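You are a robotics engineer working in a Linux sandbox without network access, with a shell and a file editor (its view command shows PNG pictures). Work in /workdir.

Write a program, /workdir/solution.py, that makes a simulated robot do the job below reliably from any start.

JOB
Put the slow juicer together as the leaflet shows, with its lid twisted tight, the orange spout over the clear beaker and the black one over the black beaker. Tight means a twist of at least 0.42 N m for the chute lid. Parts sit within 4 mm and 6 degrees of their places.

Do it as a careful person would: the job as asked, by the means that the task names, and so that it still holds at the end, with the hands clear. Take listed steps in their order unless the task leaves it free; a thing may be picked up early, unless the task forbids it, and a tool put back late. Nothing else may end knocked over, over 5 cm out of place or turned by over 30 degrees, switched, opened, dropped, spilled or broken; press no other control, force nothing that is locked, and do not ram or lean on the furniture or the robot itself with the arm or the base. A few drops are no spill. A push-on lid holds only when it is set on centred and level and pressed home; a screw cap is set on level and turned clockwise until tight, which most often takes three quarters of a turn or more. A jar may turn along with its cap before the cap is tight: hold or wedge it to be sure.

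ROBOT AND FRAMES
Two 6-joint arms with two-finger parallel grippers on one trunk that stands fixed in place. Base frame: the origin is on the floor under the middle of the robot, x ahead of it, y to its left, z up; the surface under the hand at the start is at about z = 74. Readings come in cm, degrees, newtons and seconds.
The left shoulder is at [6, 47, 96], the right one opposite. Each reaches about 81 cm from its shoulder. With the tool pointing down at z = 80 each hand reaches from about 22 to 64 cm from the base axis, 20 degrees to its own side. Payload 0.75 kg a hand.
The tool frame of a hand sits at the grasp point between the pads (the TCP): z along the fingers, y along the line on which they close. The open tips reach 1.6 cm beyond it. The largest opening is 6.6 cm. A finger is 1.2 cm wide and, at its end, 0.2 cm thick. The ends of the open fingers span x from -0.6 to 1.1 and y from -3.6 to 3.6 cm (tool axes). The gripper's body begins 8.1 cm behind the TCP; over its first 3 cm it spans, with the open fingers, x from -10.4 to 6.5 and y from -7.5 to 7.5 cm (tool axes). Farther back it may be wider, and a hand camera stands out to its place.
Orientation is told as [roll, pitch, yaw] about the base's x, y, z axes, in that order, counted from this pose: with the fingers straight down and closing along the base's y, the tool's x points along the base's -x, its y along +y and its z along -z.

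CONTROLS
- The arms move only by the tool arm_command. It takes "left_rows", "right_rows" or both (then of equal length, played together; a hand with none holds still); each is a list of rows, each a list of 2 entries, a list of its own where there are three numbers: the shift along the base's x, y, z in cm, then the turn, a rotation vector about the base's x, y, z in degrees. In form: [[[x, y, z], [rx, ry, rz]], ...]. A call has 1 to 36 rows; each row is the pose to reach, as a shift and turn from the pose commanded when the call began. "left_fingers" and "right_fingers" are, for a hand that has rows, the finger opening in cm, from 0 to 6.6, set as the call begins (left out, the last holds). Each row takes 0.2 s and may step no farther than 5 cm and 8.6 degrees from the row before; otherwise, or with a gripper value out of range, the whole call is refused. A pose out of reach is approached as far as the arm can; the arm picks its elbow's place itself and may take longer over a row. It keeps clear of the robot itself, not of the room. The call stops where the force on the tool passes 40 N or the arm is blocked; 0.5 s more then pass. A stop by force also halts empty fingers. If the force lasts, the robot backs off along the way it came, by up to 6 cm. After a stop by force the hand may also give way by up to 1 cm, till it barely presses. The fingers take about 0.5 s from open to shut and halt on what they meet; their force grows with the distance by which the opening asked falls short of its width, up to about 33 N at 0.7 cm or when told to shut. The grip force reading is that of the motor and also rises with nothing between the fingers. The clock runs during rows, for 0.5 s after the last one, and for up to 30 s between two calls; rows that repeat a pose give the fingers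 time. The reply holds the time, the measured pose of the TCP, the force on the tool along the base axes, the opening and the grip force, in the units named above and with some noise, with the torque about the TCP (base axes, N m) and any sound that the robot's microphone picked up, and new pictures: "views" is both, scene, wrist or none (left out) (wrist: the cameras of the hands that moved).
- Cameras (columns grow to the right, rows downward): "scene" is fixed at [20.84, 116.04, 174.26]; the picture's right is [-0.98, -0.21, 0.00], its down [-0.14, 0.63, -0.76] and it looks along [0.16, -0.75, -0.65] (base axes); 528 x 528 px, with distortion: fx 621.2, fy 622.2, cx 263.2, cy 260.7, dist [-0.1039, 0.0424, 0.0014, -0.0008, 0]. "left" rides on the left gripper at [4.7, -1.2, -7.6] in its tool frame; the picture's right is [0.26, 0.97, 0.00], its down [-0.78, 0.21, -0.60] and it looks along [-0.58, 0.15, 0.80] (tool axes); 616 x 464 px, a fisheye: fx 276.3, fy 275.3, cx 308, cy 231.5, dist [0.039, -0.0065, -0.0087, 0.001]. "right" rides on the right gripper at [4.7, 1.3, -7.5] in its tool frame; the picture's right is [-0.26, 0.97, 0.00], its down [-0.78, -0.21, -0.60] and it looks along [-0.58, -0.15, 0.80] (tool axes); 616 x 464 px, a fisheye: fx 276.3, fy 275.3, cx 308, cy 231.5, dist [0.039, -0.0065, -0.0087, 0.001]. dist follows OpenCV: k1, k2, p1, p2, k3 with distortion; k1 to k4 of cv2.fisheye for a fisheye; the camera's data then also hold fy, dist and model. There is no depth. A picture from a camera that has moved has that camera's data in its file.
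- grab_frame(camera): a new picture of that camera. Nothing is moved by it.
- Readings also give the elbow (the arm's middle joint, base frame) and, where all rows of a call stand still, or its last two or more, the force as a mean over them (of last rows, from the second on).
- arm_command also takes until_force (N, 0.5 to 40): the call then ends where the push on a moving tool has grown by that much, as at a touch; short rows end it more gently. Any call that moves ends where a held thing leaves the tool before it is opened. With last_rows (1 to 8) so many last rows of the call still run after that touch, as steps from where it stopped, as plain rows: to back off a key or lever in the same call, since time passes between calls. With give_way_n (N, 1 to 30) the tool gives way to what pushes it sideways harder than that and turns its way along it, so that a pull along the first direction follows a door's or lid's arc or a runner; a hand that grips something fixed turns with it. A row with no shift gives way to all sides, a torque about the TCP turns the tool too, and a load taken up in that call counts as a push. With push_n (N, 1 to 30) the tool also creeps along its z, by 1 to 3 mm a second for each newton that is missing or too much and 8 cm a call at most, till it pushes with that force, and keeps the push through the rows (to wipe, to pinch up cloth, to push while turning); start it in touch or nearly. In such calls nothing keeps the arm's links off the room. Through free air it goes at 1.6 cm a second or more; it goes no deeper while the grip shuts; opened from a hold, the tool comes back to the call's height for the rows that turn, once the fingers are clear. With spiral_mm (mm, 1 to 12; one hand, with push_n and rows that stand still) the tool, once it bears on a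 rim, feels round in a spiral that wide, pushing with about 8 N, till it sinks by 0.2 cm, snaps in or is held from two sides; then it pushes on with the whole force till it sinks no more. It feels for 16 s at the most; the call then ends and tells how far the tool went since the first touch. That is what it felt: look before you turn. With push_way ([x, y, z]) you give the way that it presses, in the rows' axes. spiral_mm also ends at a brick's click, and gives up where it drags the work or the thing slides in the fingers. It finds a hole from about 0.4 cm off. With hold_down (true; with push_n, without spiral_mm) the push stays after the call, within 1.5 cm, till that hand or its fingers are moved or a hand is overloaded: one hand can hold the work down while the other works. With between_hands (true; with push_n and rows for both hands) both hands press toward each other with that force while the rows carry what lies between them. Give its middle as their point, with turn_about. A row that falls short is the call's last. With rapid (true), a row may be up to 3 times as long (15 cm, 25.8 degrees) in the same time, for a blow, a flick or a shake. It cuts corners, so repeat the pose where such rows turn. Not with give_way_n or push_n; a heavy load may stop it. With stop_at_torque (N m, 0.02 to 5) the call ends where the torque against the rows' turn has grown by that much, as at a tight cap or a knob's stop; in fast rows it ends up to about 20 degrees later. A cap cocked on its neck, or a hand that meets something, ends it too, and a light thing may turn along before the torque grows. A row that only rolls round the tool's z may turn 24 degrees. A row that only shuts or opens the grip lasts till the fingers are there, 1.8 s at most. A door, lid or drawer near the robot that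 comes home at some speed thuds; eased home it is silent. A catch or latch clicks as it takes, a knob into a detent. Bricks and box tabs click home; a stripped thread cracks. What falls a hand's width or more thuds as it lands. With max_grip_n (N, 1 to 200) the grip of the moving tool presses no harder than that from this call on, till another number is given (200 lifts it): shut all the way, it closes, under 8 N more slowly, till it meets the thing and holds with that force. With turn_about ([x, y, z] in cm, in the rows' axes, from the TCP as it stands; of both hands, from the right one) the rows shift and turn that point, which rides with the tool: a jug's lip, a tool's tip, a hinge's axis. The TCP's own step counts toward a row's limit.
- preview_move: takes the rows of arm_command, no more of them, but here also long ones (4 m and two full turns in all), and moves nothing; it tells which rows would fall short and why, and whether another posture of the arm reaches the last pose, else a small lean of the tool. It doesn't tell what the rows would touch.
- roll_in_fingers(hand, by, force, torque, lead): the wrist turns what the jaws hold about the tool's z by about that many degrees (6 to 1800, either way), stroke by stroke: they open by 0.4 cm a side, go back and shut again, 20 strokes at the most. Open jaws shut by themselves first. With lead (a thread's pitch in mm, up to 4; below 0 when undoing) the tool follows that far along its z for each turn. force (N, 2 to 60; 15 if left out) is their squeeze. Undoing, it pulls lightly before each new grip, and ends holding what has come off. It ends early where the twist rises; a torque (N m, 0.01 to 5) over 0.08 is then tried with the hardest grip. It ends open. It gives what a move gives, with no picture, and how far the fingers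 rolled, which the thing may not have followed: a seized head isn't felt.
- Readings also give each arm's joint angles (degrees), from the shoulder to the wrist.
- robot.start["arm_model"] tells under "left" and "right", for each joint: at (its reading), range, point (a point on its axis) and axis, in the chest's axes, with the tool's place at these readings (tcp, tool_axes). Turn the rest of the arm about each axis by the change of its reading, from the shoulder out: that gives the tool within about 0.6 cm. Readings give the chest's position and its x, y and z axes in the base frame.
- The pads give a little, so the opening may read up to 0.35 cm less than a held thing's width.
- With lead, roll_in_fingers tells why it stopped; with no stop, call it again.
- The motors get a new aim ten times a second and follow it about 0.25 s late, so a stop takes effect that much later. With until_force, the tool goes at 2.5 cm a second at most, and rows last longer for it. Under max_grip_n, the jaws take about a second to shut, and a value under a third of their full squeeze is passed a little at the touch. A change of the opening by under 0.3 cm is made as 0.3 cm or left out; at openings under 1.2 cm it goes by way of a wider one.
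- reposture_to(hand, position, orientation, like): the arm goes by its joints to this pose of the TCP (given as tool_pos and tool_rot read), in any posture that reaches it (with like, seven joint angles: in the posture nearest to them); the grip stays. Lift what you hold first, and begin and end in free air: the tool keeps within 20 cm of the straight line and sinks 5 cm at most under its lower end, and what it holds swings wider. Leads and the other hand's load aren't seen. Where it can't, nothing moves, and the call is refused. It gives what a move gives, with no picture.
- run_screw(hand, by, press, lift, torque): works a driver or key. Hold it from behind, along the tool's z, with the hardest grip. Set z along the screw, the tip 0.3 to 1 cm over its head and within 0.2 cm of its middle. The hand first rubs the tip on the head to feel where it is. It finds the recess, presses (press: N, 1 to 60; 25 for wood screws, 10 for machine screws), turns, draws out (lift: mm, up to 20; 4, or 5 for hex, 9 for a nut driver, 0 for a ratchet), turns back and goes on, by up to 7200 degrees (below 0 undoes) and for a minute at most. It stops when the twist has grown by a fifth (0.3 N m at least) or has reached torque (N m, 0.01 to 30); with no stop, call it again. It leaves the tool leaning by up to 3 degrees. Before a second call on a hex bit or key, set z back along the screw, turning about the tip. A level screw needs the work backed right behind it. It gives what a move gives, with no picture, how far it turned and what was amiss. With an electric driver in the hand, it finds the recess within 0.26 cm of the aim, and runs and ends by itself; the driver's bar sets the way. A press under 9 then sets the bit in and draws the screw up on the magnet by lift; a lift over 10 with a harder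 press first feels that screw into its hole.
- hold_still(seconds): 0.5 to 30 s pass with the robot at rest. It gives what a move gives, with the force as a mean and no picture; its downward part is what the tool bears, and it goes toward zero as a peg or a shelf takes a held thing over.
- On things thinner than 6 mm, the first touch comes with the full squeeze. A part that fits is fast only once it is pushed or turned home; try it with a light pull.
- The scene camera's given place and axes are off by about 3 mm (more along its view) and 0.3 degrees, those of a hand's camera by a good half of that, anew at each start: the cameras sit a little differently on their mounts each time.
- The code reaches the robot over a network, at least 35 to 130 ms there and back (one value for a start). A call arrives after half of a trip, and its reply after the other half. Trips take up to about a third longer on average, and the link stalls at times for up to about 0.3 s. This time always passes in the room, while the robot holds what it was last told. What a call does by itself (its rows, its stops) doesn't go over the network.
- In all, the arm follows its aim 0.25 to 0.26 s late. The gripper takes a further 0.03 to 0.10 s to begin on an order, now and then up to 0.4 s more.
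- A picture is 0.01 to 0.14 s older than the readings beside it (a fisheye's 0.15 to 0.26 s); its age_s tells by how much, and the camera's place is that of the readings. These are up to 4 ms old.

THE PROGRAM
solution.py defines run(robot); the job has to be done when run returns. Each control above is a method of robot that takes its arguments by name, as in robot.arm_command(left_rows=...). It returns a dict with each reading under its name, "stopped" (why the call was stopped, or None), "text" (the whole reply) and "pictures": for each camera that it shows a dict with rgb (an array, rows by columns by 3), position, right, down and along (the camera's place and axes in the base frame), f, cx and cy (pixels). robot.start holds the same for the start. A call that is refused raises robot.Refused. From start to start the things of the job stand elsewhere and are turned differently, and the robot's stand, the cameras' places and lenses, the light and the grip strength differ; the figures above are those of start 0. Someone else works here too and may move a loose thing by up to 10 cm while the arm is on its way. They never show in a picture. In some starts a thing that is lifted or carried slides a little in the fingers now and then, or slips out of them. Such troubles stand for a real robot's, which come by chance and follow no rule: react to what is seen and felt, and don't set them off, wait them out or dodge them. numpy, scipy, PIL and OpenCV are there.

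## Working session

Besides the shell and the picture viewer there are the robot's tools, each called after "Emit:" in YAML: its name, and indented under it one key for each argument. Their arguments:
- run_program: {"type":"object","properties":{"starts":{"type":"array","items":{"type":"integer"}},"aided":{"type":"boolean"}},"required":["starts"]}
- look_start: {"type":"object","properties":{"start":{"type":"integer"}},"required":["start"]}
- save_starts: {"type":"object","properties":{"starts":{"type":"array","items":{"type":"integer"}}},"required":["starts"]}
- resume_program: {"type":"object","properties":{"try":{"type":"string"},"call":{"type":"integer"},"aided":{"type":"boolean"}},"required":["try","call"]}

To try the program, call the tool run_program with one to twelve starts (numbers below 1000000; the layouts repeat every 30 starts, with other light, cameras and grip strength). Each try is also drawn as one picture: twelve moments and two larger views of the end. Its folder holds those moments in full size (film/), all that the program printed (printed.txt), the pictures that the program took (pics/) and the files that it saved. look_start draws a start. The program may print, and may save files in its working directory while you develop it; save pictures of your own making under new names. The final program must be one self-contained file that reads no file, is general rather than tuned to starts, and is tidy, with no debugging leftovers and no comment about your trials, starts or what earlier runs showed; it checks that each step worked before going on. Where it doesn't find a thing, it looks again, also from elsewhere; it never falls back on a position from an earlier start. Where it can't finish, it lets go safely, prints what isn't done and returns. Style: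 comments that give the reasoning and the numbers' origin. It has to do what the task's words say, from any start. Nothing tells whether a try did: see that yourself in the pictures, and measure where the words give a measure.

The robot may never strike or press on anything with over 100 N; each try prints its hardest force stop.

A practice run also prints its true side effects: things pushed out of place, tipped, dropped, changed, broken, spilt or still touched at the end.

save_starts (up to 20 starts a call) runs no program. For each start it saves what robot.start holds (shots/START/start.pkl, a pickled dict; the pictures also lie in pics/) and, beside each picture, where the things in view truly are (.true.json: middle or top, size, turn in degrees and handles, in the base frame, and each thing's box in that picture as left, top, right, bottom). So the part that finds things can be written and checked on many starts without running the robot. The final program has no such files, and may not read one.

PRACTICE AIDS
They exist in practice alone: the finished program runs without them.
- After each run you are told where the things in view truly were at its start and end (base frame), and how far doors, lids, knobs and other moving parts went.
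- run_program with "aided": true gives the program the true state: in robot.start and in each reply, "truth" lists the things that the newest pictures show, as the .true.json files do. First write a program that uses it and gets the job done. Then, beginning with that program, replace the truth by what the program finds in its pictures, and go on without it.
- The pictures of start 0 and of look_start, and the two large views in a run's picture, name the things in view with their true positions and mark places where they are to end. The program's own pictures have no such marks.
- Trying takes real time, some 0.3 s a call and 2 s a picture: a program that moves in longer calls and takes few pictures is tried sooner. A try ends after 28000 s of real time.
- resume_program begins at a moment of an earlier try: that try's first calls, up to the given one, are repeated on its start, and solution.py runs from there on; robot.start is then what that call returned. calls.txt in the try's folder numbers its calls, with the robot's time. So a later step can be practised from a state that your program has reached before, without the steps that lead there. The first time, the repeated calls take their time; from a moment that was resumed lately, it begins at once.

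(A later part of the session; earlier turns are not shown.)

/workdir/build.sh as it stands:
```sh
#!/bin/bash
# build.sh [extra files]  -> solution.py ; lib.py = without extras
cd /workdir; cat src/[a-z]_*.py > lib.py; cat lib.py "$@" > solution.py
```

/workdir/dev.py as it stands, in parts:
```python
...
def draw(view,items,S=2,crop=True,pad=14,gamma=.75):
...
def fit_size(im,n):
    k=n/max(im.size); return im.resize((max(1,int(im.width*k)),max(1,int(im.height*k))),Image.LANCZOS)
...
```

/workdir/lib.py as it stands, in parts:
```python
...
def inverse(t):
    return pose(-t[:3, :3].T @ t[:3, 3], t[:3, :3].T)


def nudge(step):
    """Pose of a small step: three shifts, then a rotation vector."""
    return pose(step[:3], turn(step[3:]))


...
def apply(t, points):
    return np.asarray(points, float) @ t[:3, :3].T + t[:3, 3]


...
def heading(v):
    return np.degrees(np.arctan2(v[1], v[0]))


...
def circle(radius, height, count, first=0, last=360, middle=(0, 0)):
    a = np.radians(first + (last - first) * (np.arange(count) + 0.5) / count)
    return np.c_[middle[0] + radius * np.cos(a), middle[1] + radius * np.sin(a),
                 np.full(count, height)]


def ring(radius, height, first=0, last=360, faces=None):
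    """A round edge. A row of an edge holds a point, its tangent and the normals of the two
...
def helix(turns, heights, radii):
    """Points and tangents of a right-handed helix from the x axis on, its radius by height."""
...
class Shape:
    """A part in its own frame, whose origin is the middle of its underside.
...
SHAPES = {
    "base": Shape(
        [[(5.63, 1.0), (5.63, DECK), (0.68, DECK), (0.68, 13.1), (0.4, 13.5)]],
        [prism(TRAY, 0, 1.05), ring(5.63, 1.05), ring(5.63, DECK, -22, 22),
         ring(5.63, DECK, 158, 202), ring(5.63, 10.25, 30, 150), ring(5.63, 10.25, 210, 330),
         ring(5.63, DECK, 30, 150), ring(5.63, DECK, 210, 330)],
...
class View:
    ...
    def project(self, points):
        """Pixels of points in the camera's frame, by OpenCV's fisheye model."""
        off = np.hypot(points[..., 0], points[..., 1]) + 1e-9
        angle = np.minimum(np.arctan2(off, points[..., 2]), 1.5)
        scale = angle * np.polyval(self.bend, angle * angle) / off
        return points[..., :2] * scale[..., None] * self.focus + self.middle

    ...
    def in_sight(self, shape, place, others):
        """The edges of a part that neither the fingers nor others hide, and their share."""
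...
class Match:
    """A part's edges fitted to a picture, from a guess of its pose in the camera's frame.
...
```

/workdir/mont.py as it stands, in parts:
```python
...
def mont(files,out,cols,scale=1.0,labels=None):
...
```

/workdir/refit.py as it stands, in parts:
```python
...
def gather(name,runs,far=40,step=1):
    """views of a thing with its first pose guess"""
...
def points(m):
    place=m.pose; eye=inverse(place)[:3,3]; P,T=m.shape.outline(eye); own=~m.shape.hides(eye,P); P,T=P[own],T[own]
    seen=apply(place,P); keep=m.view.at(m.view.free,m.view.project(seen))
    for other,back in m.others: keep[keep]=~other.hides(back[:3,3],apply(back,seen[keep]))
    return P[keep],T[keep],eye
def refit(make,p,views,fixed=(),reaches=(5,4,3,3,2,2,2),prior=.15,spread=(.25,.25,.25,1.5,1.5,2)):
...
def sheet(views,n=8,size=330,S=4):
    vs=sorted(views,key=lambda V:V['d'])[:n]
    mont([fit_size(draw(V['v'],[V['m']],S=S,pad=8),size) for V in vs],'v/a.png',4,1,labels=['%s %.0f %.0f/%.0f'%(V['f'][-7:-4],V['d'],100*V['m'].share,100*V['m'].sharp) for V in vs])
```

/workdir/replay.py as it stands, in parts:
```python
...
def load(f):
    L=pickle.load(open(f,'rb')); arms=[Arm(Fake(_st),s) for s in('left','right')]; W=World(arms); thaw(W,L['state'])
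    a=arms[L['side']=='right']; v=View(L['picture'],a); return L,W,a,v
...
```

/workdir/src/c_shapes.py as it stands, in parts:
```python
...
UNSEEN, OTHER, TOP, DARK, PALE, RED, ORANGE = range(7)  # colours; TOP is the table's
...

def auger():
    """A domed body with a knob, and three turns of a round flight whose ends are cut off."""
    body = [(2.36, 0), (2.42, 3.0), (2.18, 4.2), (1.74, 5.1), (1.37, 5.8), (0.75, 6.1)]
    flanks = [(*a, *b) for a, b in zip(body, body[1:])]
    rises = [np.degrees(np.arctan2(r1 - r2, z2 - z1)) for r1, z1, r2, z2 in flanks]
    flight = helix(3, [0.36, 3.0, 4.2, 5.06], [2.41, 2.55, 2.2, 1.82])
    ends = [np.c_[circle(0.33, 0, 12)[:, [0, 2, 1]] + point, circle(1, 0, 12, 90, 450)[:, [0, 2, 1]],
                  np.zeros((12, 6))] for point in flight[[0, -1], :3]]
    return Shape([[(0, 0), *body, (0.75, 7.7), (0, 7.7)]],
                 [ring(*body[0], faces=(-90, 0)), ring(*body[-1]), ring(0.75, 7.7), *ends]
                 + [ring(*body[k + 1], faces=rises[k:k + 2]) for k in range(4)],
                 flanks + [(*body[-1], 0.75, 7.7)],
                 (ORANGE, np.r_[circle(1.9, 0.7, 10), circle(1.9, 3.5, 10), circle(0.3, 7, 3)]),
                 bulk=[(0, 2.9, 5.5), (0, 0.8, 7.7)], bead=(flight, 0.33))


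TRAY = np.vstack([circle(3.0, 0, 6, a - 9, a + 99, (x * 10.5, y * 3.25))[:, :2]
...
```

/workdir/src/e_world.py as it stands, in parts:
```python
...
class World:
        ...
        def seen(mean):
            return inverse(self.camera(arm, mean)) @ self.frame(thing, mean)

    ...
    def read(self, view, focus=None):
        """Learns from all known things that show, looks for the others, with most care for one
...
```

```bash
cd /workdir && cat src/h_job.py src/dbg.py src/e5.py src/e6.py
```

```text
# ---------------------------------------------------------------- the job

# Lookouts 34 cm over the table, as (x, y towards the hand's own side, azimuth inwards, tilt).
# The camera's clear part of the picture covers some 50 by 20 cm from there.
LOOKOUTS = [(35, 14, 35, 3), (50, 24, 15, 12), (50, 42, 0, 8), (36, 38, 0, 0)]
# Where a part that catches on a rim is tried next, in cm from where it seems to belong.
TRIES = [(0, 0), (0, 0), (0.2, 0.1), (-0.2, -0.1), (-0.1, 0.2), (0.1, -0.2)]
TIGHT = 0.56  # N m: the 0.42 asked for, and the 0.14 by which a reading may be off


class Job:
    def __init__(self, robot):
        arms = [Arm(robot, "left"), Arm(robot, "right")]
        self.world = World(arms)
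        self.planner = Planner(self.world)
        self.hands = {arm: Hand(arm, self.world) for arm in arms}
        self.things = self.world.things
        self.base = self.things["base"]
        self.active = self.hands[arms[0]]
        for arm in arms:
            self.world.read(View(robot.start["pictures"][arm.side], arm))

    def hand(self, arm):
        """An arm's hand, with the other one out of its way."""
        if self.active.arm is not arm:
            self.active.park()
            self.active = self.hands[arm]
        return self.active

    def survey(self):
        for arm in self.hands:
            hand, out = self.hand(arm), -arm.sign
            for x, y, azimuth, tilt in LOOKOUTS:
                hand.travel(pose([x, out * y + 5, TABLE + 34], tool_axes(-out * azimuth, tilt)))
                hand.look()

    def find(self, thing):
        self.survey()
        if thing.local is None:
            raise Trouble("the %s is nowhere to be seen" % thing.name)

    def grasp(self, thing, leg):
        """Closes the fingers on a thing, after a look from above and one from close by."""
        hand, grip, world = self.hand(leg.arm), GRIPS[thing.name], self.world
        above = backed(leg.taking, BACK)
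        hand.travel(shifted(above, UP * max(0, TABLE + 12 - above[2, 3])), fingers=OPEN)
        near = np.clip((grip.depth + 0.6) / -leg.taking[2, 2], 2.5, BACK)
        for distance in (near, 0):
            if thing.holder is None:
                world.loosen(thing.slot, [0.25, 0.25, 0, 0, 0, 1.5])
            if not hand.look(thing):
                world.forget(thing)
                raise Trouble("the %s is not where it was" % thing.name)
            tool = matched(world.frame(thing), leg.hold, leg.taking, 360 if thing.shape.keys else 1)
            moved = step_of(inverse(leg.taking) @ tool)
            if np.linalg.norm(moved[:3]) > 2 or np.linalg.norm(moved[3:]) > 12:
                raise Trouble("the %s has moved" % thing.name)
            hand.straight(backed(tool, distance), pace=2.0 if distance else 1.0,
                          fingers=max(grip.gap, 4.0) if distance else grip.gap)
        hand.settle(tool, 0.15)
        self.close(hand, thing)

    def close(self, hand, thing):
        grip = GRIPS[thing.name]
        hand.fingers(0, max_grip_n=grip.force)
        if not max(0.12, grip.width - 0.5) < hand.arm.width < grip.width + 0.4:
            raise Trouble("the fingers have not closed well on the %s" % thing.name)

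    def take(self, thing, leg):
        self.grasp(thing, leg)
        hand, lift = self.active, 3.0
        if thing.holder is self.base:
            lift = max(GRIPS[thing.name].entry + 1.5 - self.offset(thing)[2, 3], 1.5)
        self.world.put(thing, self.world.frame(thing), [0.25, 0.25, 0.2, 3, 3, 4], leg.arm)
        hand.straight(shifted(hand.tool, lift * UP))

    def offset(self, thing):
        """A thing's pose in the frame of its seat."""
        return inverse(self.planner.seat(thing)) @ self.world.frame(thing)

    def seated(self, thing):
        """The other parts are centred by what they sit on; a beaker only by the hand, and it
        is allowed the 4 mm of the job less the 1 mm that the pictures may be off."""
        off, middle = self.offset(thing), UP * thing.shape.height / 2
        shift = apply(off, middle) - middle
        return (np.hypot(*shift[:2]) < (0.28 if "beaker" in thing.name else 0.55)
                and abs(shift[2]) < 0.4 and lean(off) < 3.5
                and not (thing.shape.keys and abs(heading(off[:, 0])) > 6))

    def aim(self, leg, height, aside=(0, 0)):
        """The tool's pose with the held thing upright, so high over where it is to go."""
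        thing = self.active.held
        goal = self.planner.seat(thing) if leg.spot is None else leg.spot
        return matched(shifted(goal, (*aside, height)), inverse(self.active.in_hand()),
                       leg.setting, GRIPS[thing.name].turn)

    def height(self, leg):
        """How high the held thing's underside is over where it is to go."""
        hand = self.active
        return -hand.miss(self.aim(leg, 0), hand.in_hand()[:3, 3])[2]

    def lower(self, leg, lowest, aside=(0, 0), spin=0):
        """Lowers the held thing in short steps, each aimed afresh, till it is that low or
        bears on something: the arm then stays 0.8 cm behind, which makes about 4 N."""
        hand, height = self.active, self.height(leg)
        foot = hand.in_hand()[:3, 3]
        while height > lowest:
            height = max(height - 0.55, lowest)
            tool = self.aim(leg, height, aside) @ pose(foot) @ pose(
                axes=turn(spin * hand.in_hand()[:3, 2])) @ pose(-foot)
            hand.step(tool, foot, touching=True)
            if hand.miss(tool, foot)[2] < -0.8:
                break

    def wind_in(self, leg):
        """The auger's socket is six-sided: resting on the shaft, it is turned till it sinks."""
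        hand, top = self.active, self.height(leg)
        axis, start = pose(self.world.frame(hand.held)[:3, 3]), hand.tool
        aimed = wrap(heading(leg.setting[:, 1]) - heading(start[:, 1]))
        way = np.sign(aimed) or 1
        turns = np.r_[np.arange(4, 13, 4), np.arange(8, -13, -4)] * -way
        turns = np.r_[turns, np.arange(turns[-1], aimed + 34 * way, 4 * way)[1:],
                      np.arange(aimed + 30 * way, aimed - 34 * way, -4 * way)]
        for angle in turns:
            hand.play([hand.posture(axis @ pose(axes=about_z(angle)) @ inverse(axis) @ start)],
                      press=5)
            if self.height(leg) < top - 0.45:
                return angle
        return None

    def insert(self, leg, entry, drop):
        """Brings the held thing down; where it catches, looks again and tries a little aside."""
        hand, thing = self.active, self.active.held
        height, lowest = entry + 0.5, drop - 0.25 if drop else -1.0
        for aside in TRIES:
            tool = self.aim(leg, height, aside)
            hand.straight(tool)
            hand.settle(tool, 0.1, hand.in_hand()[:3, 3])
            self.lower(leg, lowest, aside)
            if thing.shape.bead and leg.spot is None and 2.2 < self.height(leg) < 3.4:
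                spin = self.wind_in(leg)
                if spin is not None:
                    self.lower(leg, lowest, aside, spin)
            if self.height(leg) > drop + 0.5:
                hand.look()
            if self.height(leg) < drop + 0.5:
                return
            height = self.height(leg) + 0.9
        raise Trouble("the %s does not go down" % thing.name)

    def set_down(self, thing, leg):
        hand, grip, world = self.active, GRIPS[thing.name], self.world
        entry, drop = (grip.entry, grip.drop) if leg.spot is None else (0.3, 0)
        if not hand.look():
            raise Trouble("the %s does not show in the hand" % thing.name)
        over = self.aim(leg, entry + 3)
        hand.travel(hand.vantage(over, self.things[grip.on]) if leg.spot is None else over)
        hand.look()
        hand.travel(self.aim(leg, entry + 1.5))
        hand.look()
        self.insert(leg, entry, drop)
        place = self.aim(leg, 0) @ hand.in_hand()
        hand.fingers(grip.gap, max_grip_n=200)
        if leg.spot is None:
            world.put(thing, place, [0.25, 0.25, 0.3, 2.5, 2.5, 4], self.base)
        else:
            world.put(thing, place, FLAT + [0.3, 0.3, 0, 0, 0, 4])
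        self.withdraw(thing)

    def withdraw(self, thing):
        """Draws the fingers back, and looks at the thing that they have let go."""
        hand = self.active
        hand.straight(backed(hand.tool, 3), pace=0.8)
        hand.straight(backed(hand.tool, BACK - 3), fingers=OPEN)
        for _ in range(2):
            if hand.look(thing):
                return
            hand.travel(hand.vantage(shifted(hand.tool, 4 * UP), thing))
        self.world.forget(thing)
        raise Trouble("the %s does not show where it was put" % thing.name)

    def recover(self):
        """Frees the hand after a mishap; it keeps what it still holds."""
        hand = self.active
        if hand.held and hand.arm.width < 0.12:
            self.world.forget(hand.held)
        if not hand.held:
            hand.fingers(min(hand.arm.width + 1.7, OPEN), max_grip_n=200)
        for _ in range(6):
            if hand.space().clearance(hand.arm.q) > 1.0:
                break
            way = UP if hand.held else -hand.tool[:3, 2]
            hand.arm.follow(hand.line(shifted(hand.tool, 2 * way)))

    def fit(self, thing):
        """Brings a part to its seat, in as many carries as that takes."""
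        for _ in range(8):
            try:
                if thing.local is None:
                    self.find(thing)
                leg = self.planner.next_leg(thing)
                if thing.holder is not leg.arm:
                    self.take(thing, leg)
                self.set_down(thing, leg)
                if leg.spot is None and self.seated(thing):
                    return self.settle(thing)
            except Trouble as trouble:
                print("Trying again:", trouble)
                self.recover()
        raise Trouble("the %s is not in its place" % thing.name)

    def settle(self, thing, sunk=0):
        """A seated part stands level at a known height, which helps the later pictures."""
        off, middle = self.offset(thing), UP * thing.shape.height / 2
        place = pose([*apply(off, middle)[:2], -sunk], about_z(heading(off[:, 0])))
        self.world.put(thing, self.planner.seat(thing) @ place, [0.12, 0.12, 0.06, 0.4, 0.4, 2], self.base)

    def tighten(self):
        """Screws the lid down in strokes. The chamber's spout comes up against the base's rim,
        which keeps it from turning along."""
        lid = self.things["lid"]
        leg, arc = self.planner.stroke(lid)
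        self.grasp(lid, leg)
        hand, twist = self.active, 0

        def turned(angle, up=0):
            axis = pose(self.world.frame(lid)[:3, 3])
            return hand.posture(shifted(axis, up * UP) @ pose(axes=about_z(angle)) @ inverse(axis) @ start)

        for _ in range(12):
            start, angle, peak = hand.tool, 0, twist
            while angle > -arc and twist < TIGHT:
                angle -= 6 if peak < 0.15 else 3
                hand.play([turned(angle)], press=8 + 30 * peak)
                twist = hand.arm.torque[2] - 0.12
                peak = max(peak, twist)
            if twist >= TIGHT:
                break
            hand.fingers(OPEN)
            hand.play([turned(a, 0.5) for a in np.r_[np.arange(angle, 0, 5.0), 0]])
            hand.look(lid)
            tool = matched(self.world.frame(lid), leg.hold, leg.taking, 1)
            hand.straight(tool)
            hand.settle(tool, 0.2)
            self.close(hand, lid)
        start = hand.tool
        hand.play([hand.arm.q, turned(3), turned(5.5)])
        hand.fingers(OPEN)
        self.withdraw(lid)
        self.settle(lid, 0.3)


# ================= development hooks
import pickle, traceback
np.set_printoptions(precision=2, suppress=True, linewidth=200, floatmode='fixed')
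TN={'juice beaker':'juice beaker','pulp beaker':'pulp beaker','seal':'shaft seal','chamber':'juicing chamber','cage':'wiper cage','strainer':'strainer cone','auger':'auger','funnel':'feed funnel','pusher':'food pusher','lid':'chute lid','base':'slow juicer base'}
class Spy:
    def __init__(s, robot):
        s.r=robot; s.start=robot.start; s.Refused=robot.Refused; s.n=0; s.truth={t['name']:t for t in robot.start.get('truth',[])}; s.now={}; s.t=0
    def __getattr__(s, name):
        def call(**kw):
            rep=getattr(s.r,name)(**kw); s.n+=1; s.t=rep.get('t',s.t); s.last=rep
            if rep.get('stopped'): print('  [%d] STOPPED'%s.n, rep['stopped'])
            for k in rep:
                if 'reach' in k or 'sound' in k or 'hear' in k: print('  [%d] NOTE'%s.n,k,rep[k])
            if name=='grab_frame':
                s.picture=rep['pictures'][kw['camera']]; s.now={t['name']:t for t in rep.get('truth',[])}; s.truth.update(s.now)
            return rep
        return call
def freeze(world):
    name=lambda h: None if h is None else getattr(h,'side',None) or h.name
    return dict(mean=world.mean.copy(),cover=world.cover.copy(),bare=np.packbits(world.bare),q={a.side:(a.q.copy(),a.width,a.lag.copy(),a.mount,world.last[a]) for a in world.arms},things={n:(name(t.holder),t.local) for n,t in world.things.items()})
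def thaw(world,st):
    arms={a.side:a for a in world.arms}; world.mean=st['mean'].copy(); world.cover=st['cover'].copy(); world.bare=np.unpackbits(st['bare'])[:world.bare.size].reshape(world.bare.shape)>0
    for s,(q,w,lag,mount,last) in st['q'].items(): a=arms[s]; a.q,a.width,a.lag,a.mount=q,w,lag,mount; world.last[a]=last
    for n,(h,l) in st['things'].items(): world.things[n].holder=arms.get(h) or world.things.get(h); world.things[n].local=l
def true_foot(spy,n):
    t=spy.truth.get(TN[n]); return None if t is None else np.array(t['centre'])
FOCUS=[None]
_read=World.read
def read(self,view,focus=None):
    spy=view.arm.robot; st=freeze(self); fits=_read(self,view,focus)
    if isinstance(spy,Spy) and spy.n:
        pickle.dump(dict(state=st,side=view.arm.side,picture=spy.picture,truth=spy.now,asked=focus and focus.name,focus=FOCUS[0]),open('look%03d.pkl'%spy.n,'wb'))
        out='  [%d] t%.0f look %s:'%(spy.n,spy.t,view.arm.side[0])+' '.join('%s%.0f/%.0f'%(t.name[:4],100*f.share,100*f.sharp) for t,f in fits.items() if t.holder is not None or t.name in('base',FOCUS[0]))
        th=self.things.get(FOCUS[0]); b=self.things['base']
        if th is not None and th.local is not None and b.local is not None:
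            mid=lambda t:apply(self.frame(t),UP*t.shape.height/2)
            rel=mid(th)-mid(b); out+=' | rel %s lean %.1f'%(rel+UP*6.75,lean(self.frame(th)))
            if TN[th.name] in spy.now and TN['base'] in spy.truth:
                t=spy.now[TN[th.name]]; out+=' err %s truelean %s'%(rel-(np.array(t['centre'])-true_foot(spy,'base')),t['tilt'])
                if not th.shape.round: out+=' yaw %.1f/%s'%(heading(self.frame(th)[:,0]),t['yaw'])
            if th.holder is view.arm: out+=' w%.2f'%view.arm.width
            if FOCUS[0]=='lid' and 'juicing chamber' in spy.now: c=spy.now['juicing chamber']; out+=' | cham %s y%s t%s est y%.1f lid %s y%s'%(c['centre'],c['yaw'],c['tilt'],heading(self.frame(self.things['chamber'])[:,0]),spy.truth['chute lid']['centre'],spy.truth['chute lid']['yaw'])
        print(out)
    return fits
World.read=read
_next=Planner.next_leg
def next_leg(self,thing):
    leg=_next(self,thing); FOCUS[0]=thing.name; t0,t1=leg.taking,leg.setting
    print('== [%d] %s: %s tilt %d az %d>%d cost %.1f %s'%(leg.arm.robot.n,thing.name,leg.arm.side,round(180-lean(t0)),heading(t0[:,2]),heading(t1[:,2]),leg.cost,'' if leg.spot is None else leg.spot[:2,3]))
    pickle.dump(dict(freeze(self.world),truth=leg.arm.robot.truth),open('state%03d.pkl'%leg.arm.robot.n,'wb'))
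    return leg
Planner.next_leg=next_leg

MOVES=[]
_follow=Arm.follow
def follow(self,path,fingers=None,lead=1.0,**kw):
    q0,l0,s0=self.q.copy(),self.lag.copy(),self.strain.copy(); r=_follow(self,path,fingers,lead,**kw)
    pickle.dump(dict(n=self.robot.n,side=self.side,q0=q0,lag0=l0,strain0=s0,path=np.array(path),lead=lead,lag1=self.lag.copy(),strain1=self.strain.copy(),q=self.q.copy(),force=self.force,torque=self.torque,width=self.width,grip=r.get(self.side+'_finger_force'),stopped=r['stopped'],short=any('reach' in k for k in r),kw=kw),open('moves.pkl','ab'))
    if kw.get('press'): print('    [%d] press %.0f az %.1f z %.2f F %s T %s w%.2f'%(self.robot.n,kw['press'],heading(self.forward(self.q)[:,2]),self.forward(self.q)[2,3],self.force,self.torque,self.width))
    return r
Arm.follow=follow
def resumed(robot,run,call):
    spy=Spy(robot); now=robot.start; spy.start=pickle.load(open('/workdir/shots/0/start.pkl','rb')); job=Job(spy); spy.n=call
    st=pickle.load(open('/workdir/runs/%s/state%03d.pkl'%(run,call),'rb')); thaw(job.world,st); spy.truth=st.get('truth',{})
    job.active=min(job.hands.values(),key=lambda h:abs(h.tool[1,3]))
    return job

_lower=Job.lower
def lower(self,leg,lowest,aside=(0,0),spin=0):
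    hand=self.active; log=[]; step=hand.step
    def spy(tool,foot,**kw): step(tool,foot,**kw); m=hand.miss(tool,foot); log.append('%.1f(%.0f,%.0f,%.0f)'%(self.height(leg),*(10*m)))
    hand.step=spy
    try: _lower(self,leg,lowest,aside,spin)
    finally: del hand.step; print('   [%d] down'%hand.arm.robot.n,aside,' '.join(log),'F',hand.arm.force)
Job.lower=lower
_seated=Job.seated
def seated(self,thing):
    ok=_seated(self,thing); off=self.offset(thing); m=UP*thing.shape.height/2; t=self.active.arm.robot.truth.get(TN[thing.name],{})
    print('   %s %s off %s lean %.1f yaw %.1f | true %s tilt %s yaw %s'%('SEATED' if ok else 'NOT SEATED',thing.name,apply(off,m)-m,lean(off),heading(off[:,0]),t.get('centre'),t.get('tilt'),t.get('yaw'))); return ok
Job.seated=seated
_stroke=Planner.stroke
def stroke(self,lid):
    leg,arc=_stroke(self,lid); print('== [%d] stroke %s tilt %d az %d arc %d cost %.1f'%(leg.arm.robot.n,leg.arm.side,round(180-lean(leg.taking)),heading(leg.taking[:,2]),arc,leg.cost))
    pickle.dump(dict(freeze(self.world),truth=leg.arm.robot.truth),open('state%03d.pkl'%leg.arm.robot.n,'wb')); return leg,arc
Planner.stroke=stroke
def run(robot):
    job=resumed(robot,'010_start30',228)
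    for n in ['auger','lid']:
        job.fit(job.things[n])
    job.tighten()
    for h in job.hands.values(): h.park()
def run(robot):
    job=Job(Spy(robot)); job.survey(); W=job.world; dice=np.random.default_rng(int(abs(robot.start['left_tool_pos'][0])*100))
    print('grip', [ (a.side, a.robot.arm_command(**{a.side+'_rows':[[[0,0,0],[0,0,0]]],a.side+'_fingers':0})[a.side+'_finger_force']) for a in W.arms])
    for arm in W.arms[::-1]:
        hand=job.hand(arm)
        for name,n in (('auger',6),('seal',3),('pusher',2),('cage',2),('strainer',1),('funnel',2),('chamber',3),('lid',2),('juice beaker',1),('pulp beaker',1),('base',2)):
            th=W.things[name]
            if th.local is None: print('missing',name); continue
            P=W.frame(th)[:3,3]; side='left' if P[1]>3 else 'right'
            if side!=arm.side and name!='base': continue
            FOCUS[0]=name; sp=Space(W,arm,OPEN); C=[]
            for az in range(-180,180,10):
                for tilt in (10,25,40,55):
                    for d in (2.5,5):
                        T=backed(pose(P+UP*th.shape.height,tool_axes(az,tilt)),d+(2 if name in('base','chamber','lid') else 0))
                        if sp.cost([T])<9: C.append(T)
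            got=[]
            for k in range(n):
                if not C: break
                T=C[dice.integers(len(C))] if not got else max(C,key=lambda T:min(np.linalg.norm(T[:3,2]-G[:3,2]) for G in got))
                got.append(T)
            for T in sorted(got,key=lambda T:heading(T[:,2])):
                try: hand.travel(T,fingers=OPEN); hand.look()
                except Trouble as t: print(t)
```

```bash
cd /workdir && cat dev.py replay.py refit.py aug.py; grep -h grip runs/012*/printed.txt
```

```text
import pickle,glob,time,sys,numpy as np,cv2
from PIL import Image
from lib import *
from mont import mont
np.set_printoptions(precision=2,suppress=True,linewidth=200,floatmode='fixed')
TN={'juice beaker':'juice beaker','pulp beaker':'pulp beaker','seal':'shaft seal','chamber':'juicing chamber','cage':'wiper cage','strainer':'strainer cone','auger':'auger','funnel':'feed funnel','pusher':'food pusher','lid':'chute lid','base':'slow juicer base'}
class Fake:
    def __init__(s,st): s.start=st
def truth_of(st,log):
    T={t['name']:t for t in st.get('truth',[])}
    for e in log:
        for t in e['rep'].get('truth',[]): T.setdefault(t['name'],t)
    return {n:pose(np.r_[T[m]['centre'][:2],74],about_z(T[m]['yaw'])) for n,m in TN.items() if m in T}
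def draw(view,items,S=2,crop=True,pad=14,gamma=.75):
    im=cv2.resize(view.rgb,None,fx=S,fy=S,interpolation=cv2.INTER_CUBIC).clip(0,255); im=(255*(im/255.)**gamma).astype(np.uint8); U=[]
    for m in items:
        px,n,_=m.sample()
        if len(px)==0: continue
        off=view.offsets(px,n,2); U.append(px)
        for u,o in zip(px,off): cv2.circle(im,(int((u[0]+.5)*S*16-8),int((u[1]+.5)*S*16-8)),14,(0,255,255) if abs(o)<1.5 else (255,0,255),-1,cv2.LINE_AA,4)
    if crop and U:
        U=np.vstack(U); lo=np.maximum(U.min(0)-pad,0).astype(int)*S; hi=(U.max(0)+pad).astype(int)*S; im=im[lo[1]:hi[1],lo[0]:hi[0]]
    return Image.fromarray(im[::-1,::-1])
def fit_size(im,n):
    k=n/max(im.size); return im.resize((max(1,int(im.width*k)),max(1,int(im.height*k))),Image.LANCZOS)
PAL=np.array([(60,0,60),(0,160,0),(240,230,150),(0,0,0),(120,180,255),(255,0,0),(255,140,0)],np.uint8)
from dev import *
import lib
_src=open('src/dbg.py').read(); exec(_src[_src.index('def freeze'):_src.index('def true_foot')])
_st=pickle.load(open('shots/0/start.pkl','rb'))
def load(f):
    L=pickle.load(open(f,'rb')); arms=[Arm(Fake(_st),s) for s in('left','right')]; W=World(arms); thaw(W,L['state'])
    a=arms[L['side']=='right']; v=View(L['picture'],a); return L,W,a,v
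def show(f,names=None,crop=True,size=390,S=2):
    L,W,a,v=load(f); ms=[]; lab=f[-7:-4]
    orig=W.match; seen={}
    def match(view,th,*k,**kw): seen[th]=orig(view,th,*k,**kw); return seen[th]
    W.match=match; fits=W.read(v,W.things.get(L.get('asked',L['focus'])))
    for th,m in seen.items():
        if (names and th.name in names) or (not names and (th.name==L['focus'] or (not crop and m.count>10))):
            m=fits.get(th,m); ms.append(m); lab+=' %s%.0f/%.0f%s'%(th.name[:4],100*m.share,100*m.sharp,'' if th in fits else '!')
    im=draw(v,ms,S=S,crop=crop,pad=25)
    if not crop: im=im.crop((40*S,130*S,576*S,464*S))
    return fit_size(im,size),lab
if __name__=='__main__':
    d=glob.glob('runs/%s*'%sys.argv[1])[0]; out=[]
    for a in sys.argv[2:]:
        n=int(a.rstrip('f')); out.append(show('%s/look%03d.pkl'%(d,n),crop=not a.endswith('f'),size=520 if any(x.endswith('f') for x in sys.argv[2:]) else 380))
    mont([o[0] for o in out],'v/a.png',3 if out[0][0].width>400 else 4,1,labels=[o[1] for o in out])
from replay import *
import lib
def gather(name,runs,far=40,step=1):
    """views of a thing with its first pose guess"""
    out=[]
    for r in runs:
        for f in sorted(glob.glob('runs/%s*/look*.pkl'%r))[::step]:
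            L=pickle.load(open(f,'rb'))
            if TN[name] not in L['truth'] or L['state']['things'][name][1] is None: continue
            t=L['truth'][TN[name]]
            if t['tilt']>3: continue
            if np.linalg.norm(np.array(L['picture']['position'])-t['centre'])>far: continue
            L,W,a,v=load(f); th=W.things[name]
            if th.holder in W.arms and th.holder is not a: continue
            fits=W.read(v); T=W.frame(th); T=T@pose(axes=about_z(t['yaw']-heading(T[:,0])))
            g=inverse(W.camera(a))@T; oth=W.in_the_way(a,th,g); m=Match(v,th.shape,g,np.diag([.3,.3,.3,2,2,1])**2,oth)
            if m.shown>.45 and m.count>30: out.append(dict(f=f,v=v,g=g,oth=oth,held=th.holder is a,d=np.linalg.norm(g[:3,3])))
    return out
def points(m):
    place=m.pose; eye=inverse(place)[:3,3]; P,T=m.shape.outline(eye); own=~m.shape.hides(eye,P); P,T=P[own],T[own]
    seen=apply(place,P); keep=m.view.at(m.view.free,m.view.project(seen))
    for other,back in m.others: keep[keep]=~other.hides(back[:3,3],apply(back,seen[keep]))
    return P[keep],T[keep],eye
def refit(make,p,views,fixed=(),reaches=(5,4,3,3,2,2,2),prior=.15,spread=(.25,.25,.25,1.5,1.5,2)):
    keys=[k for k in p if k not in fixed]; p=dict(p); p0=dict(p)
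    for reach in reaches:
        S=make(**p); Ss=[make(**{**p,k:p[k]+.02}) for k in keys]; A=np.eye(len(keys))/prior**2; b=np.array([p0[k]-p[k] for k in keys])/prior**2; sh=[]
        for V in views:
            m=Match(V['v'],S,V['g'],np.diag(spread)**2,V['oth']); V['m']=m
            if m.count<20: continue
            sh.append((m.share,m.sharp)); px,n,mv=m.sample(); P,T,eye=points(m); off=m.view.offsets(px,n,reach); ok=np.isfinite(off)
            J=[]
            for S2 in Ss:
                Q,U=S2.outline(eye); d=Q[None]-P[:,None]; al=(d*U[None]).sum(2); pe=d-al[...,None]*U[None]; k=((pe**2).sum(2)+.01*al**2+.02*(1-(T@U.T)**2)).argmin(1)
                dp=pe[np.arange(len(P)),k]; dp[np.linalg.norm(dp,axis=1)>.07]=0
                J.append(((m.view.project(apply(m.pose,P+dp))-px)*n).sum(1)/.02)
            J=np.array(J).T[ok]; R=np.einsum('ni,nij->nj',n,mv)[ok]; e=off[ok]; w=1/(1+(2.5*e/reach)**2)/1.5**2
            H=(R.T*w)@R+m.prior; B=(J.T*w)@R; Hi=np.linalg.inv(H)
            A+=(J.T*w)@J-B@Hi@B.T; b+=(J.T*w)@e-B@Hi@((R.T*w)@e-m.prior@m.step)
        x=np.linalg.solve(A,b)
        for k,d in zip(keys,x): p[k]+=float(np.clip(d,-.15,.15))
        print(np.mean(sh,0),' '.join('%s=%.2f'%(k,p[k]) for k in keys))
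    print('sd',' '.join('%s=%.2f'%(k,s) for k,s in zip(keys,np.sqrt(np.diag(np.linalg.inv(A))))))
    return p
def sheet(views,n=8,size=330,S=4):
    vs=sorted(views,key=lambda V:V['d'])[:n]
    mont([fit_size(draw(V['v'],[V['m']],S=S,pad=8),size) for V in vs],'v/a.png',4,1,labels=['%s %.0f %.0f/%.0f'%(V['f'][-7:-4],V['d'],100*V['m'].share,100*V['m'].sharp) for V in vs])
from refit import *
def make(z0,z1,z2,z3,r0,r1,r2,r3,rho,rk,zk,H,b0,b1,b2,b3,b4):
    prof=[(b0,0),(b1,3.0),(b2,4.2),(b3,5.1),(b4,5.8),(rk,zk)]
    rise=[np.degrees(np.arctan2(a[0]-b[0],b[1]-a[1])) for a,b in zip(prof,prof[1:])]
    return Shape([[(0,0)]+prof+[(rk,H),(0,H)]],[ring(b0,0,faces=(-90,0)),ring(rk,zk),ring(rk,H)]+[ring(*prof[i+1],faces=(rise[i],rise[i+1])) for i in range(4)],
      [(rk,zk,rk,H)]+[(*a,*b) for a,b in zip(prof,prof[1:])],SHAPES['auger'].mark,bead=(helix(3,[z0,z1,z2,z3],[r0,r1,r2,r3]),rho))
P=dict(z0=.3,z1=3.,z2=4.2,z3=5.1,r0=2.4,r1=2.4,r2=2.2,r3=1.85,rho=.3,rk=.73,zk=6.24,H=7.7,b0=2.3,b1=2.3,b2=2.1,b3=1.75,b4=1.25)
if __name__=='__main__':
    V=gather('auger',['010','011'],45); print([(v['f'][5:8],v['f'][-7:-4],round(v['d'])) for v in V])
    p=refit(make,P,V,fixed=('z1','z2','H')); sheet(V,4,400)
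grip [('left', 24.2), ('right', 26.0)]
grip [('left', 15.7), ('right', 16.4)]
grip [('left', 25.6), ('right', 24.5)]
grip [('left', 23.2), ('right', 23.6)]
```

```bash
cd /workdir && ./build.sh && python - <<'EOF'
import re
s=open('refit.py').read()
a=s.index('def points(m):'); b=s.index('def refit(')
s=s[:a]+'''def points(m):
    place=m.guess@nudge(m.step); P,T,_=m.view.in_sight(m.shape,place,m.others)
    return P,T,inverse(place)[:3,3]
'''+s[b:]
open('refit.py','w').write(s)
EOF
cat > t9.py <<'EOF'
from refit import *
V=gather('auger',['012'],22)
pickle.dump([v['f'] for v in V],open('/tmp/augfiles.pkl','wb'))
print([(v['f'][13:16],v['f'][-7:-4],round(v['d'])) for v in V])
ims=[];labs=[]
for v in sorted(V,key=lambda V:V['d'])[:12]:
    px=v['v'].project(apply(v['g'],SHAPES['auger'].skin)); lo=np.maximum(px.min(0)-6,0).astype(int); hi=(px.max(0)+6).astype(int)
    L=pickle.load(open(v['f'],'rb')); im=L['picture']['rgb'][lo[1]:hi[1],lo[0]:hi[0]][::-1,::-1]
    im=(255*(im/255.)**.8).astype(np.uint8)
    eye=inverse(v['g'])[:3,3]
    ims.append(fit_size(Image.fromarray(im),300)); labs.append('%s az%.0f el%.0f d%.0f'%(v['f'][14:16],heading(eye),np.degrees(np.arctan2(eye[2]-4,np.hypot(*eye[:2]))),v['d']))
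mont(ims,'v/a.png',4,1,labels=labs)
EOF
rm -f v/a.png; time python t9.py
```

```text
[('t41', '030', 15), ('t41', '034', 15), ('t41', '037', 18), ('t41', '040', 19), ('t41', '043', 20), ('t41', '046', 15), ('t41', '062', 23), ('t42', '031', 17), ('t42', '035', 15), ('t42', '038', 15), ('t42', '041', 21), ('t42', '044', 15), ('t42', '047', 15), ('t42', '050', 19), ('t42', '053', 22), ('t43', '030', 15), ('t43', '034', 16), ('t43', '037', 14), ('t43', '040', 15), ('t43', '043', 18), ('t43', '046', 15), ('t43', '050', 17), ('t43', '054', 23), ('t44', '030', 14), ('t44', '033', 17), ('t44', '036', 14), ('t44', '039', 17), ('t44', '042', 14), ('t44', '045', 17)]
real	0m15.039s
user	0m28.875s
sys	0m0.304s
```

View /workdir/v/a.png

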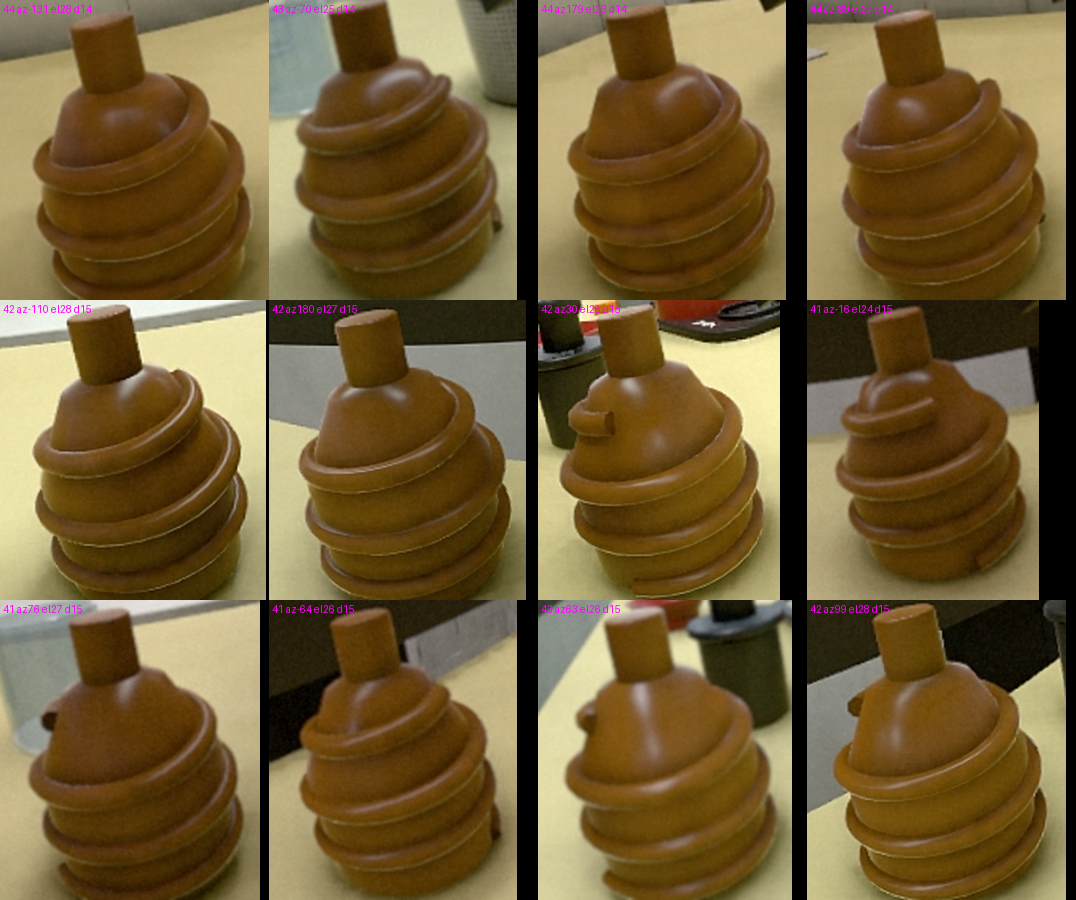

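```bash
cd /workdir && cat > aug.py <<'EOF'
from refit import *
ZS=[0,2.6,3.4,4.2,5.0,5.7]
def make(z0,z1,off,rho,rk,zk,H,b0,b1,b2,b3,b4,b5,o1,o2):
    prof=list(zip([b0,b1,b2,b3,b4,b5],ZS))+[(rk,zk)]
    rise=[np.degrees(np.arctan2(a[0]-b[0],b[1]-a[1])) for a,b in zip(prof,prof[1:])]
    zs=np.r_[z0,ZS[1:5],z1] if z1>ZS[4] else np.r_[z0,ZS[1:4],z1]
    rs=np.interp(zs,ZS,[b0,b1,b2,b3,b4,b5])+off+np.interp(zs,[0,2.6,5.2],[o1,0,o2])
    fl=helix(3,zs,rs)
    ends=[np.c_[circle(rho,0,12)[:,[0,2,1]]+p,circle(1,0,12,90,450)[:,[0,2,1]],np.zeros((12,6))] for p in fl[[0,-1],:3]]
    return Shape([[(0,0)]+prof+[(rk,H),(0,H)]],[ring(b0,0,faces=(-90,0)),ring(rk,zk),ring(rk,H),*ends]+[ring(*prof[i+1],faces=(rise[i],rise[i+1])) for i in range(5)],
      [(rk,zk,rk,H)]+[(*a,*b) for a,b in zip(prof,prof[1:])],SHAPES['auger'].mark,bead=(fl,rho))
P=dict(z0=.36,z1=5.2,off=.1,rho=.3,rk=.75,zk=6.15,H=7.7,b0=2.3,b1=2.36,b2=2.3,b3=2.1,b4=1.75,b5=1.35,o1=0,o2=0)
if __name__=='__main__':
    V=gather('auger',['012'],22)
    for v in V:  # better first guesses
        m=Match(v['v'],make(**P),v['g'],np.diag([.6,.6,.6,1.5,1.5,1])**2,v['oth']); v['g']=m.pose
    p=refit(make,P,V,fixed=('H',),reaches=(6,5,4,4,3,3,2,2,2),spread=(.25,.25,.25,1.5,1.5,1)); sheet(V,8,330)
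    print([(round(100*v['m'].share),round(100*v['m'].sharp)) for v in V]); print(p)
EOF
rm -f v/a.png; time python aug.py
```

```text
[0.77 0.75] z0=0.43 z1=5.28 off=0.08 rho=0.28 rk=0.75 zk=6.12 b0=2.34 b1=2.41 b2=2.37 b3=2.11 b4=1.77 b5=1.41 o1=0.01 o2=0.04
[0.85 0.82] z0=0.48 z1=5.31 off=0.09 rho=0.28 rk=0.75 zk=6.12 b0=2.37 b1=2.43 b2=2.41 b3=2.13 b4=1.77 b5=1.44 o1=0.01 o2=0.04
[0.87 0.84] z0=0.49 z1=5.32 off=0.08 rho=0.27 rk=0.75 zk=6.12 b0=2.38 b1=2.45 b2=2.43 b3=2.14 b4=1.77 b5=1.44 o1=0.02 o2=0.05
[0.87 0.84] z0=0.50 z1=5.32 off=0.06 rho=0.28 rk=0.76 zk=6.12 b0=2.40 b1=2.46 b2=2.45 b3=2.15 b4=1.77 b5=1.45 o1=0.03 o2=0.07
[0.88 0.84] z0=0.49 z1=5.31 off=0.05 rho=0.28 rk=0.76 zk=6.12 b0=2.40 b1=2.47 b2=2.47 b3=2.16 b4=1.78 b5=1.44 o1=0.04 o2=0.08
[0.89 0.84] z0=0.49 z1=5.31 off=0.03 rho=0.28 rk=0.76 zk=6.12 b0=2.40 b1=2.48 b2=2.48 b3=2.17 b4=1.78 b5=1.44 o1=0.06 o2=0.09
[0.89 0.84] z0=0.49 z1=5.30 off=0.03 rho=0.28 rk=0.76 zk=6.11 b0=2.41 b1=2.49 b2=2.48 b3=2.17 b4=1.78 b5=1.44 o1=0.07 o2=0.09
[0.89 0.84] z0=0.48 z1=5.30 off=0.02 rho=0.29 rk=0.76 zk=6.11 b0=2.41 b1=2.50 b2=2.49 b3=2.18 b4=1.78 b5=1.44 o1=0.07 o2=0.09
[0.89 0.84] z0=0.48 z1=5.30 off=0.01 rho=0.29 rk=0.76 zk=6.11 b0=2.41 b1=2.50 b2=2.50 b3=2.19 b4=1.78 b5=1.44 o1=0.08 o2=0.09
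sd z0=0.02 z1=0.01 off=0.01 rho=0.00 rk=0.00 zk=0.01 b0=0.01 b1=0.01 b2=0.01 b3=0.01 b4=0.01 b5=0.01 o1=0.02 o2=0.01
[(83, 80), (88, 84), (86, 79), (86, 81), (85, 79), (90, 84), (86, 72), (92, 91), (98, 93), (94, 90), (86, 83), (95, 94), (95, 91), (96, 95), (87, 85), (86, 78), (84, 78), (85, 81), (80, 80), (85, 75), (87, 77), (84, 77), (83, 77), (95, 89), (94, 94), (90, 84), (91, 88), (95, 90), (90, 87)]
{'z0': 0.4795560842701654, 'z1': 5.298750516088454, 'off': 0.00964420448580687, 'rho': 0.2895842488257682, 'rk': 0.7599320895255247, 'zk': 6.1114674883477855, 'H': 7.7, 'b0': 2.4101622918139234, 'b1': 2.5019964149492946, 'b2': 2.4964238283227727, 'b3': 2.1868090126442676, 'b4': 1.7827535015900629, 'b5': 1.4415707309319181, 'o1': 0.07627994882182382, 'o2': 0.09037038119049502}
real	0m44.611s
user	1m27.286s
sys	0m0.434s
```

View /workdir/v/a.png

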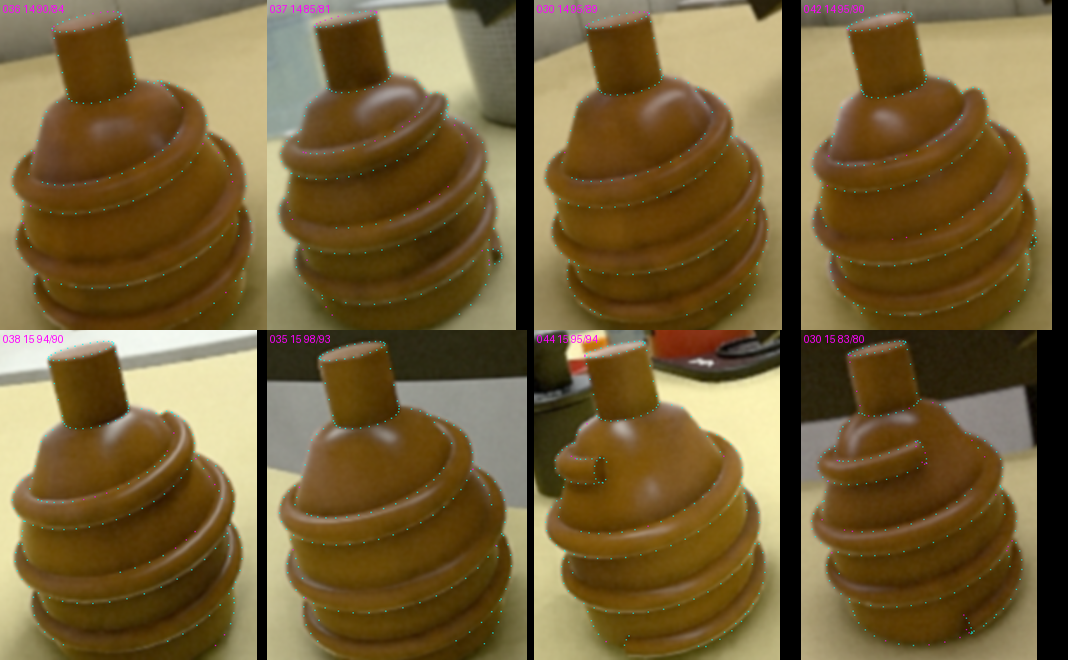

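```bash
cd /workdir && python - <<'EOF'
s=open('src/c_shapes.py').read()
a=s.index('def auger():'); b=s.index('TRAY = ')
s=s[:a]+'''def auger():
    """A domed body with a knob, and three turns of a round flight whose ends are cut off."""
    body = [(2.41, 0), (2.5, 3.5), (1.44, 5.7), (0.76, 6.11), (0.76, 7.7)]
    flanks = [(*a, *b) for a, b in zip(body, body[1:])]
    rises = [np.degrees(np.arctan2(r1 - r2, z2 - z1)) for r1, z1, r2, z2 in flanks]
    flight, thick = helix(3, [0.48, 3.5, 5.3], [2.5, 2.54, 1.73]), 0.29
    cut = ring(thick, 0)[::2, [0, 2, 1, 3, 5, 4, 6, 7, 8, 9, 10, 11]]  # upright, in the x-z plane
    return Shape([[(0, 0), *body, (0, 7.7)]],
                 [ring(*body[0], faces=(-90, 0)), ring(*body[1], faces=rises[:2]),
                  ring(*body[2], faces=rises[1:3]), ring(*body[3]), ring(*body[4]),
                  *(cut + np.r_[end, np.zeros(9)] for end in flight[[0, -1], :3])], flanks,
                 (ORANGE, np.r_[circle(1.9, 0.7, 10), circle(1.9, 3.5, 10), circle(0.3, 7, 3)]),
                 bulk=[(0, 2.85, 5.5), (0, 0.8, 7.7)], bead=(flight, thick))


'''+s[b:]
open('src/c_shapes.py','w').write(s)
EOF
./build.sh; cat > t9.py <<'EOF'
from refit import *
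ims=[];labs=[]
for n in sys.argv[1:]:
    n=n.replace('_',' ')
    V=gather(n,['012'],24 if n not in('base',) else 30)
    for v in V: v['m']=Match(v['v'],SHAPES[n],v['g'],np.diag([.4,.4,.4,1.5,1.5,2])**2,v['oth'])
    print(n,len(V),np.mean([(v['m'].share,v['m'].sharp) for v in V],0))
    V.sort(key=lambda v:v['d']-10*v['m'].shown); seen=set()
    for v in V:
        if v['f'][14:16] in seen or len(seen)>=3: continue
        seen.add(v['f'][14:16]); ims.append(fit_size(draw(v['v'],[v['m']],S=4,pad=8),350)); labs.append('%s %s %.0f/%.0f'%(v['f'][14:16],v['f'][-7:-4],100*v['m'].share,100*v['m'].sharp))
mont(ims,'v/a.png',3,1,labels=labs)
EOF
rm -f v/a.png; time python t9.py seal pusher cage
```

```text
seal 14 [0.91 0.92]
pusher 17 [0.81 0.78]
cage 8 [0.74 0.75]
real	0m23.358s
user	0m44.712s
sys	0m0.607s
```

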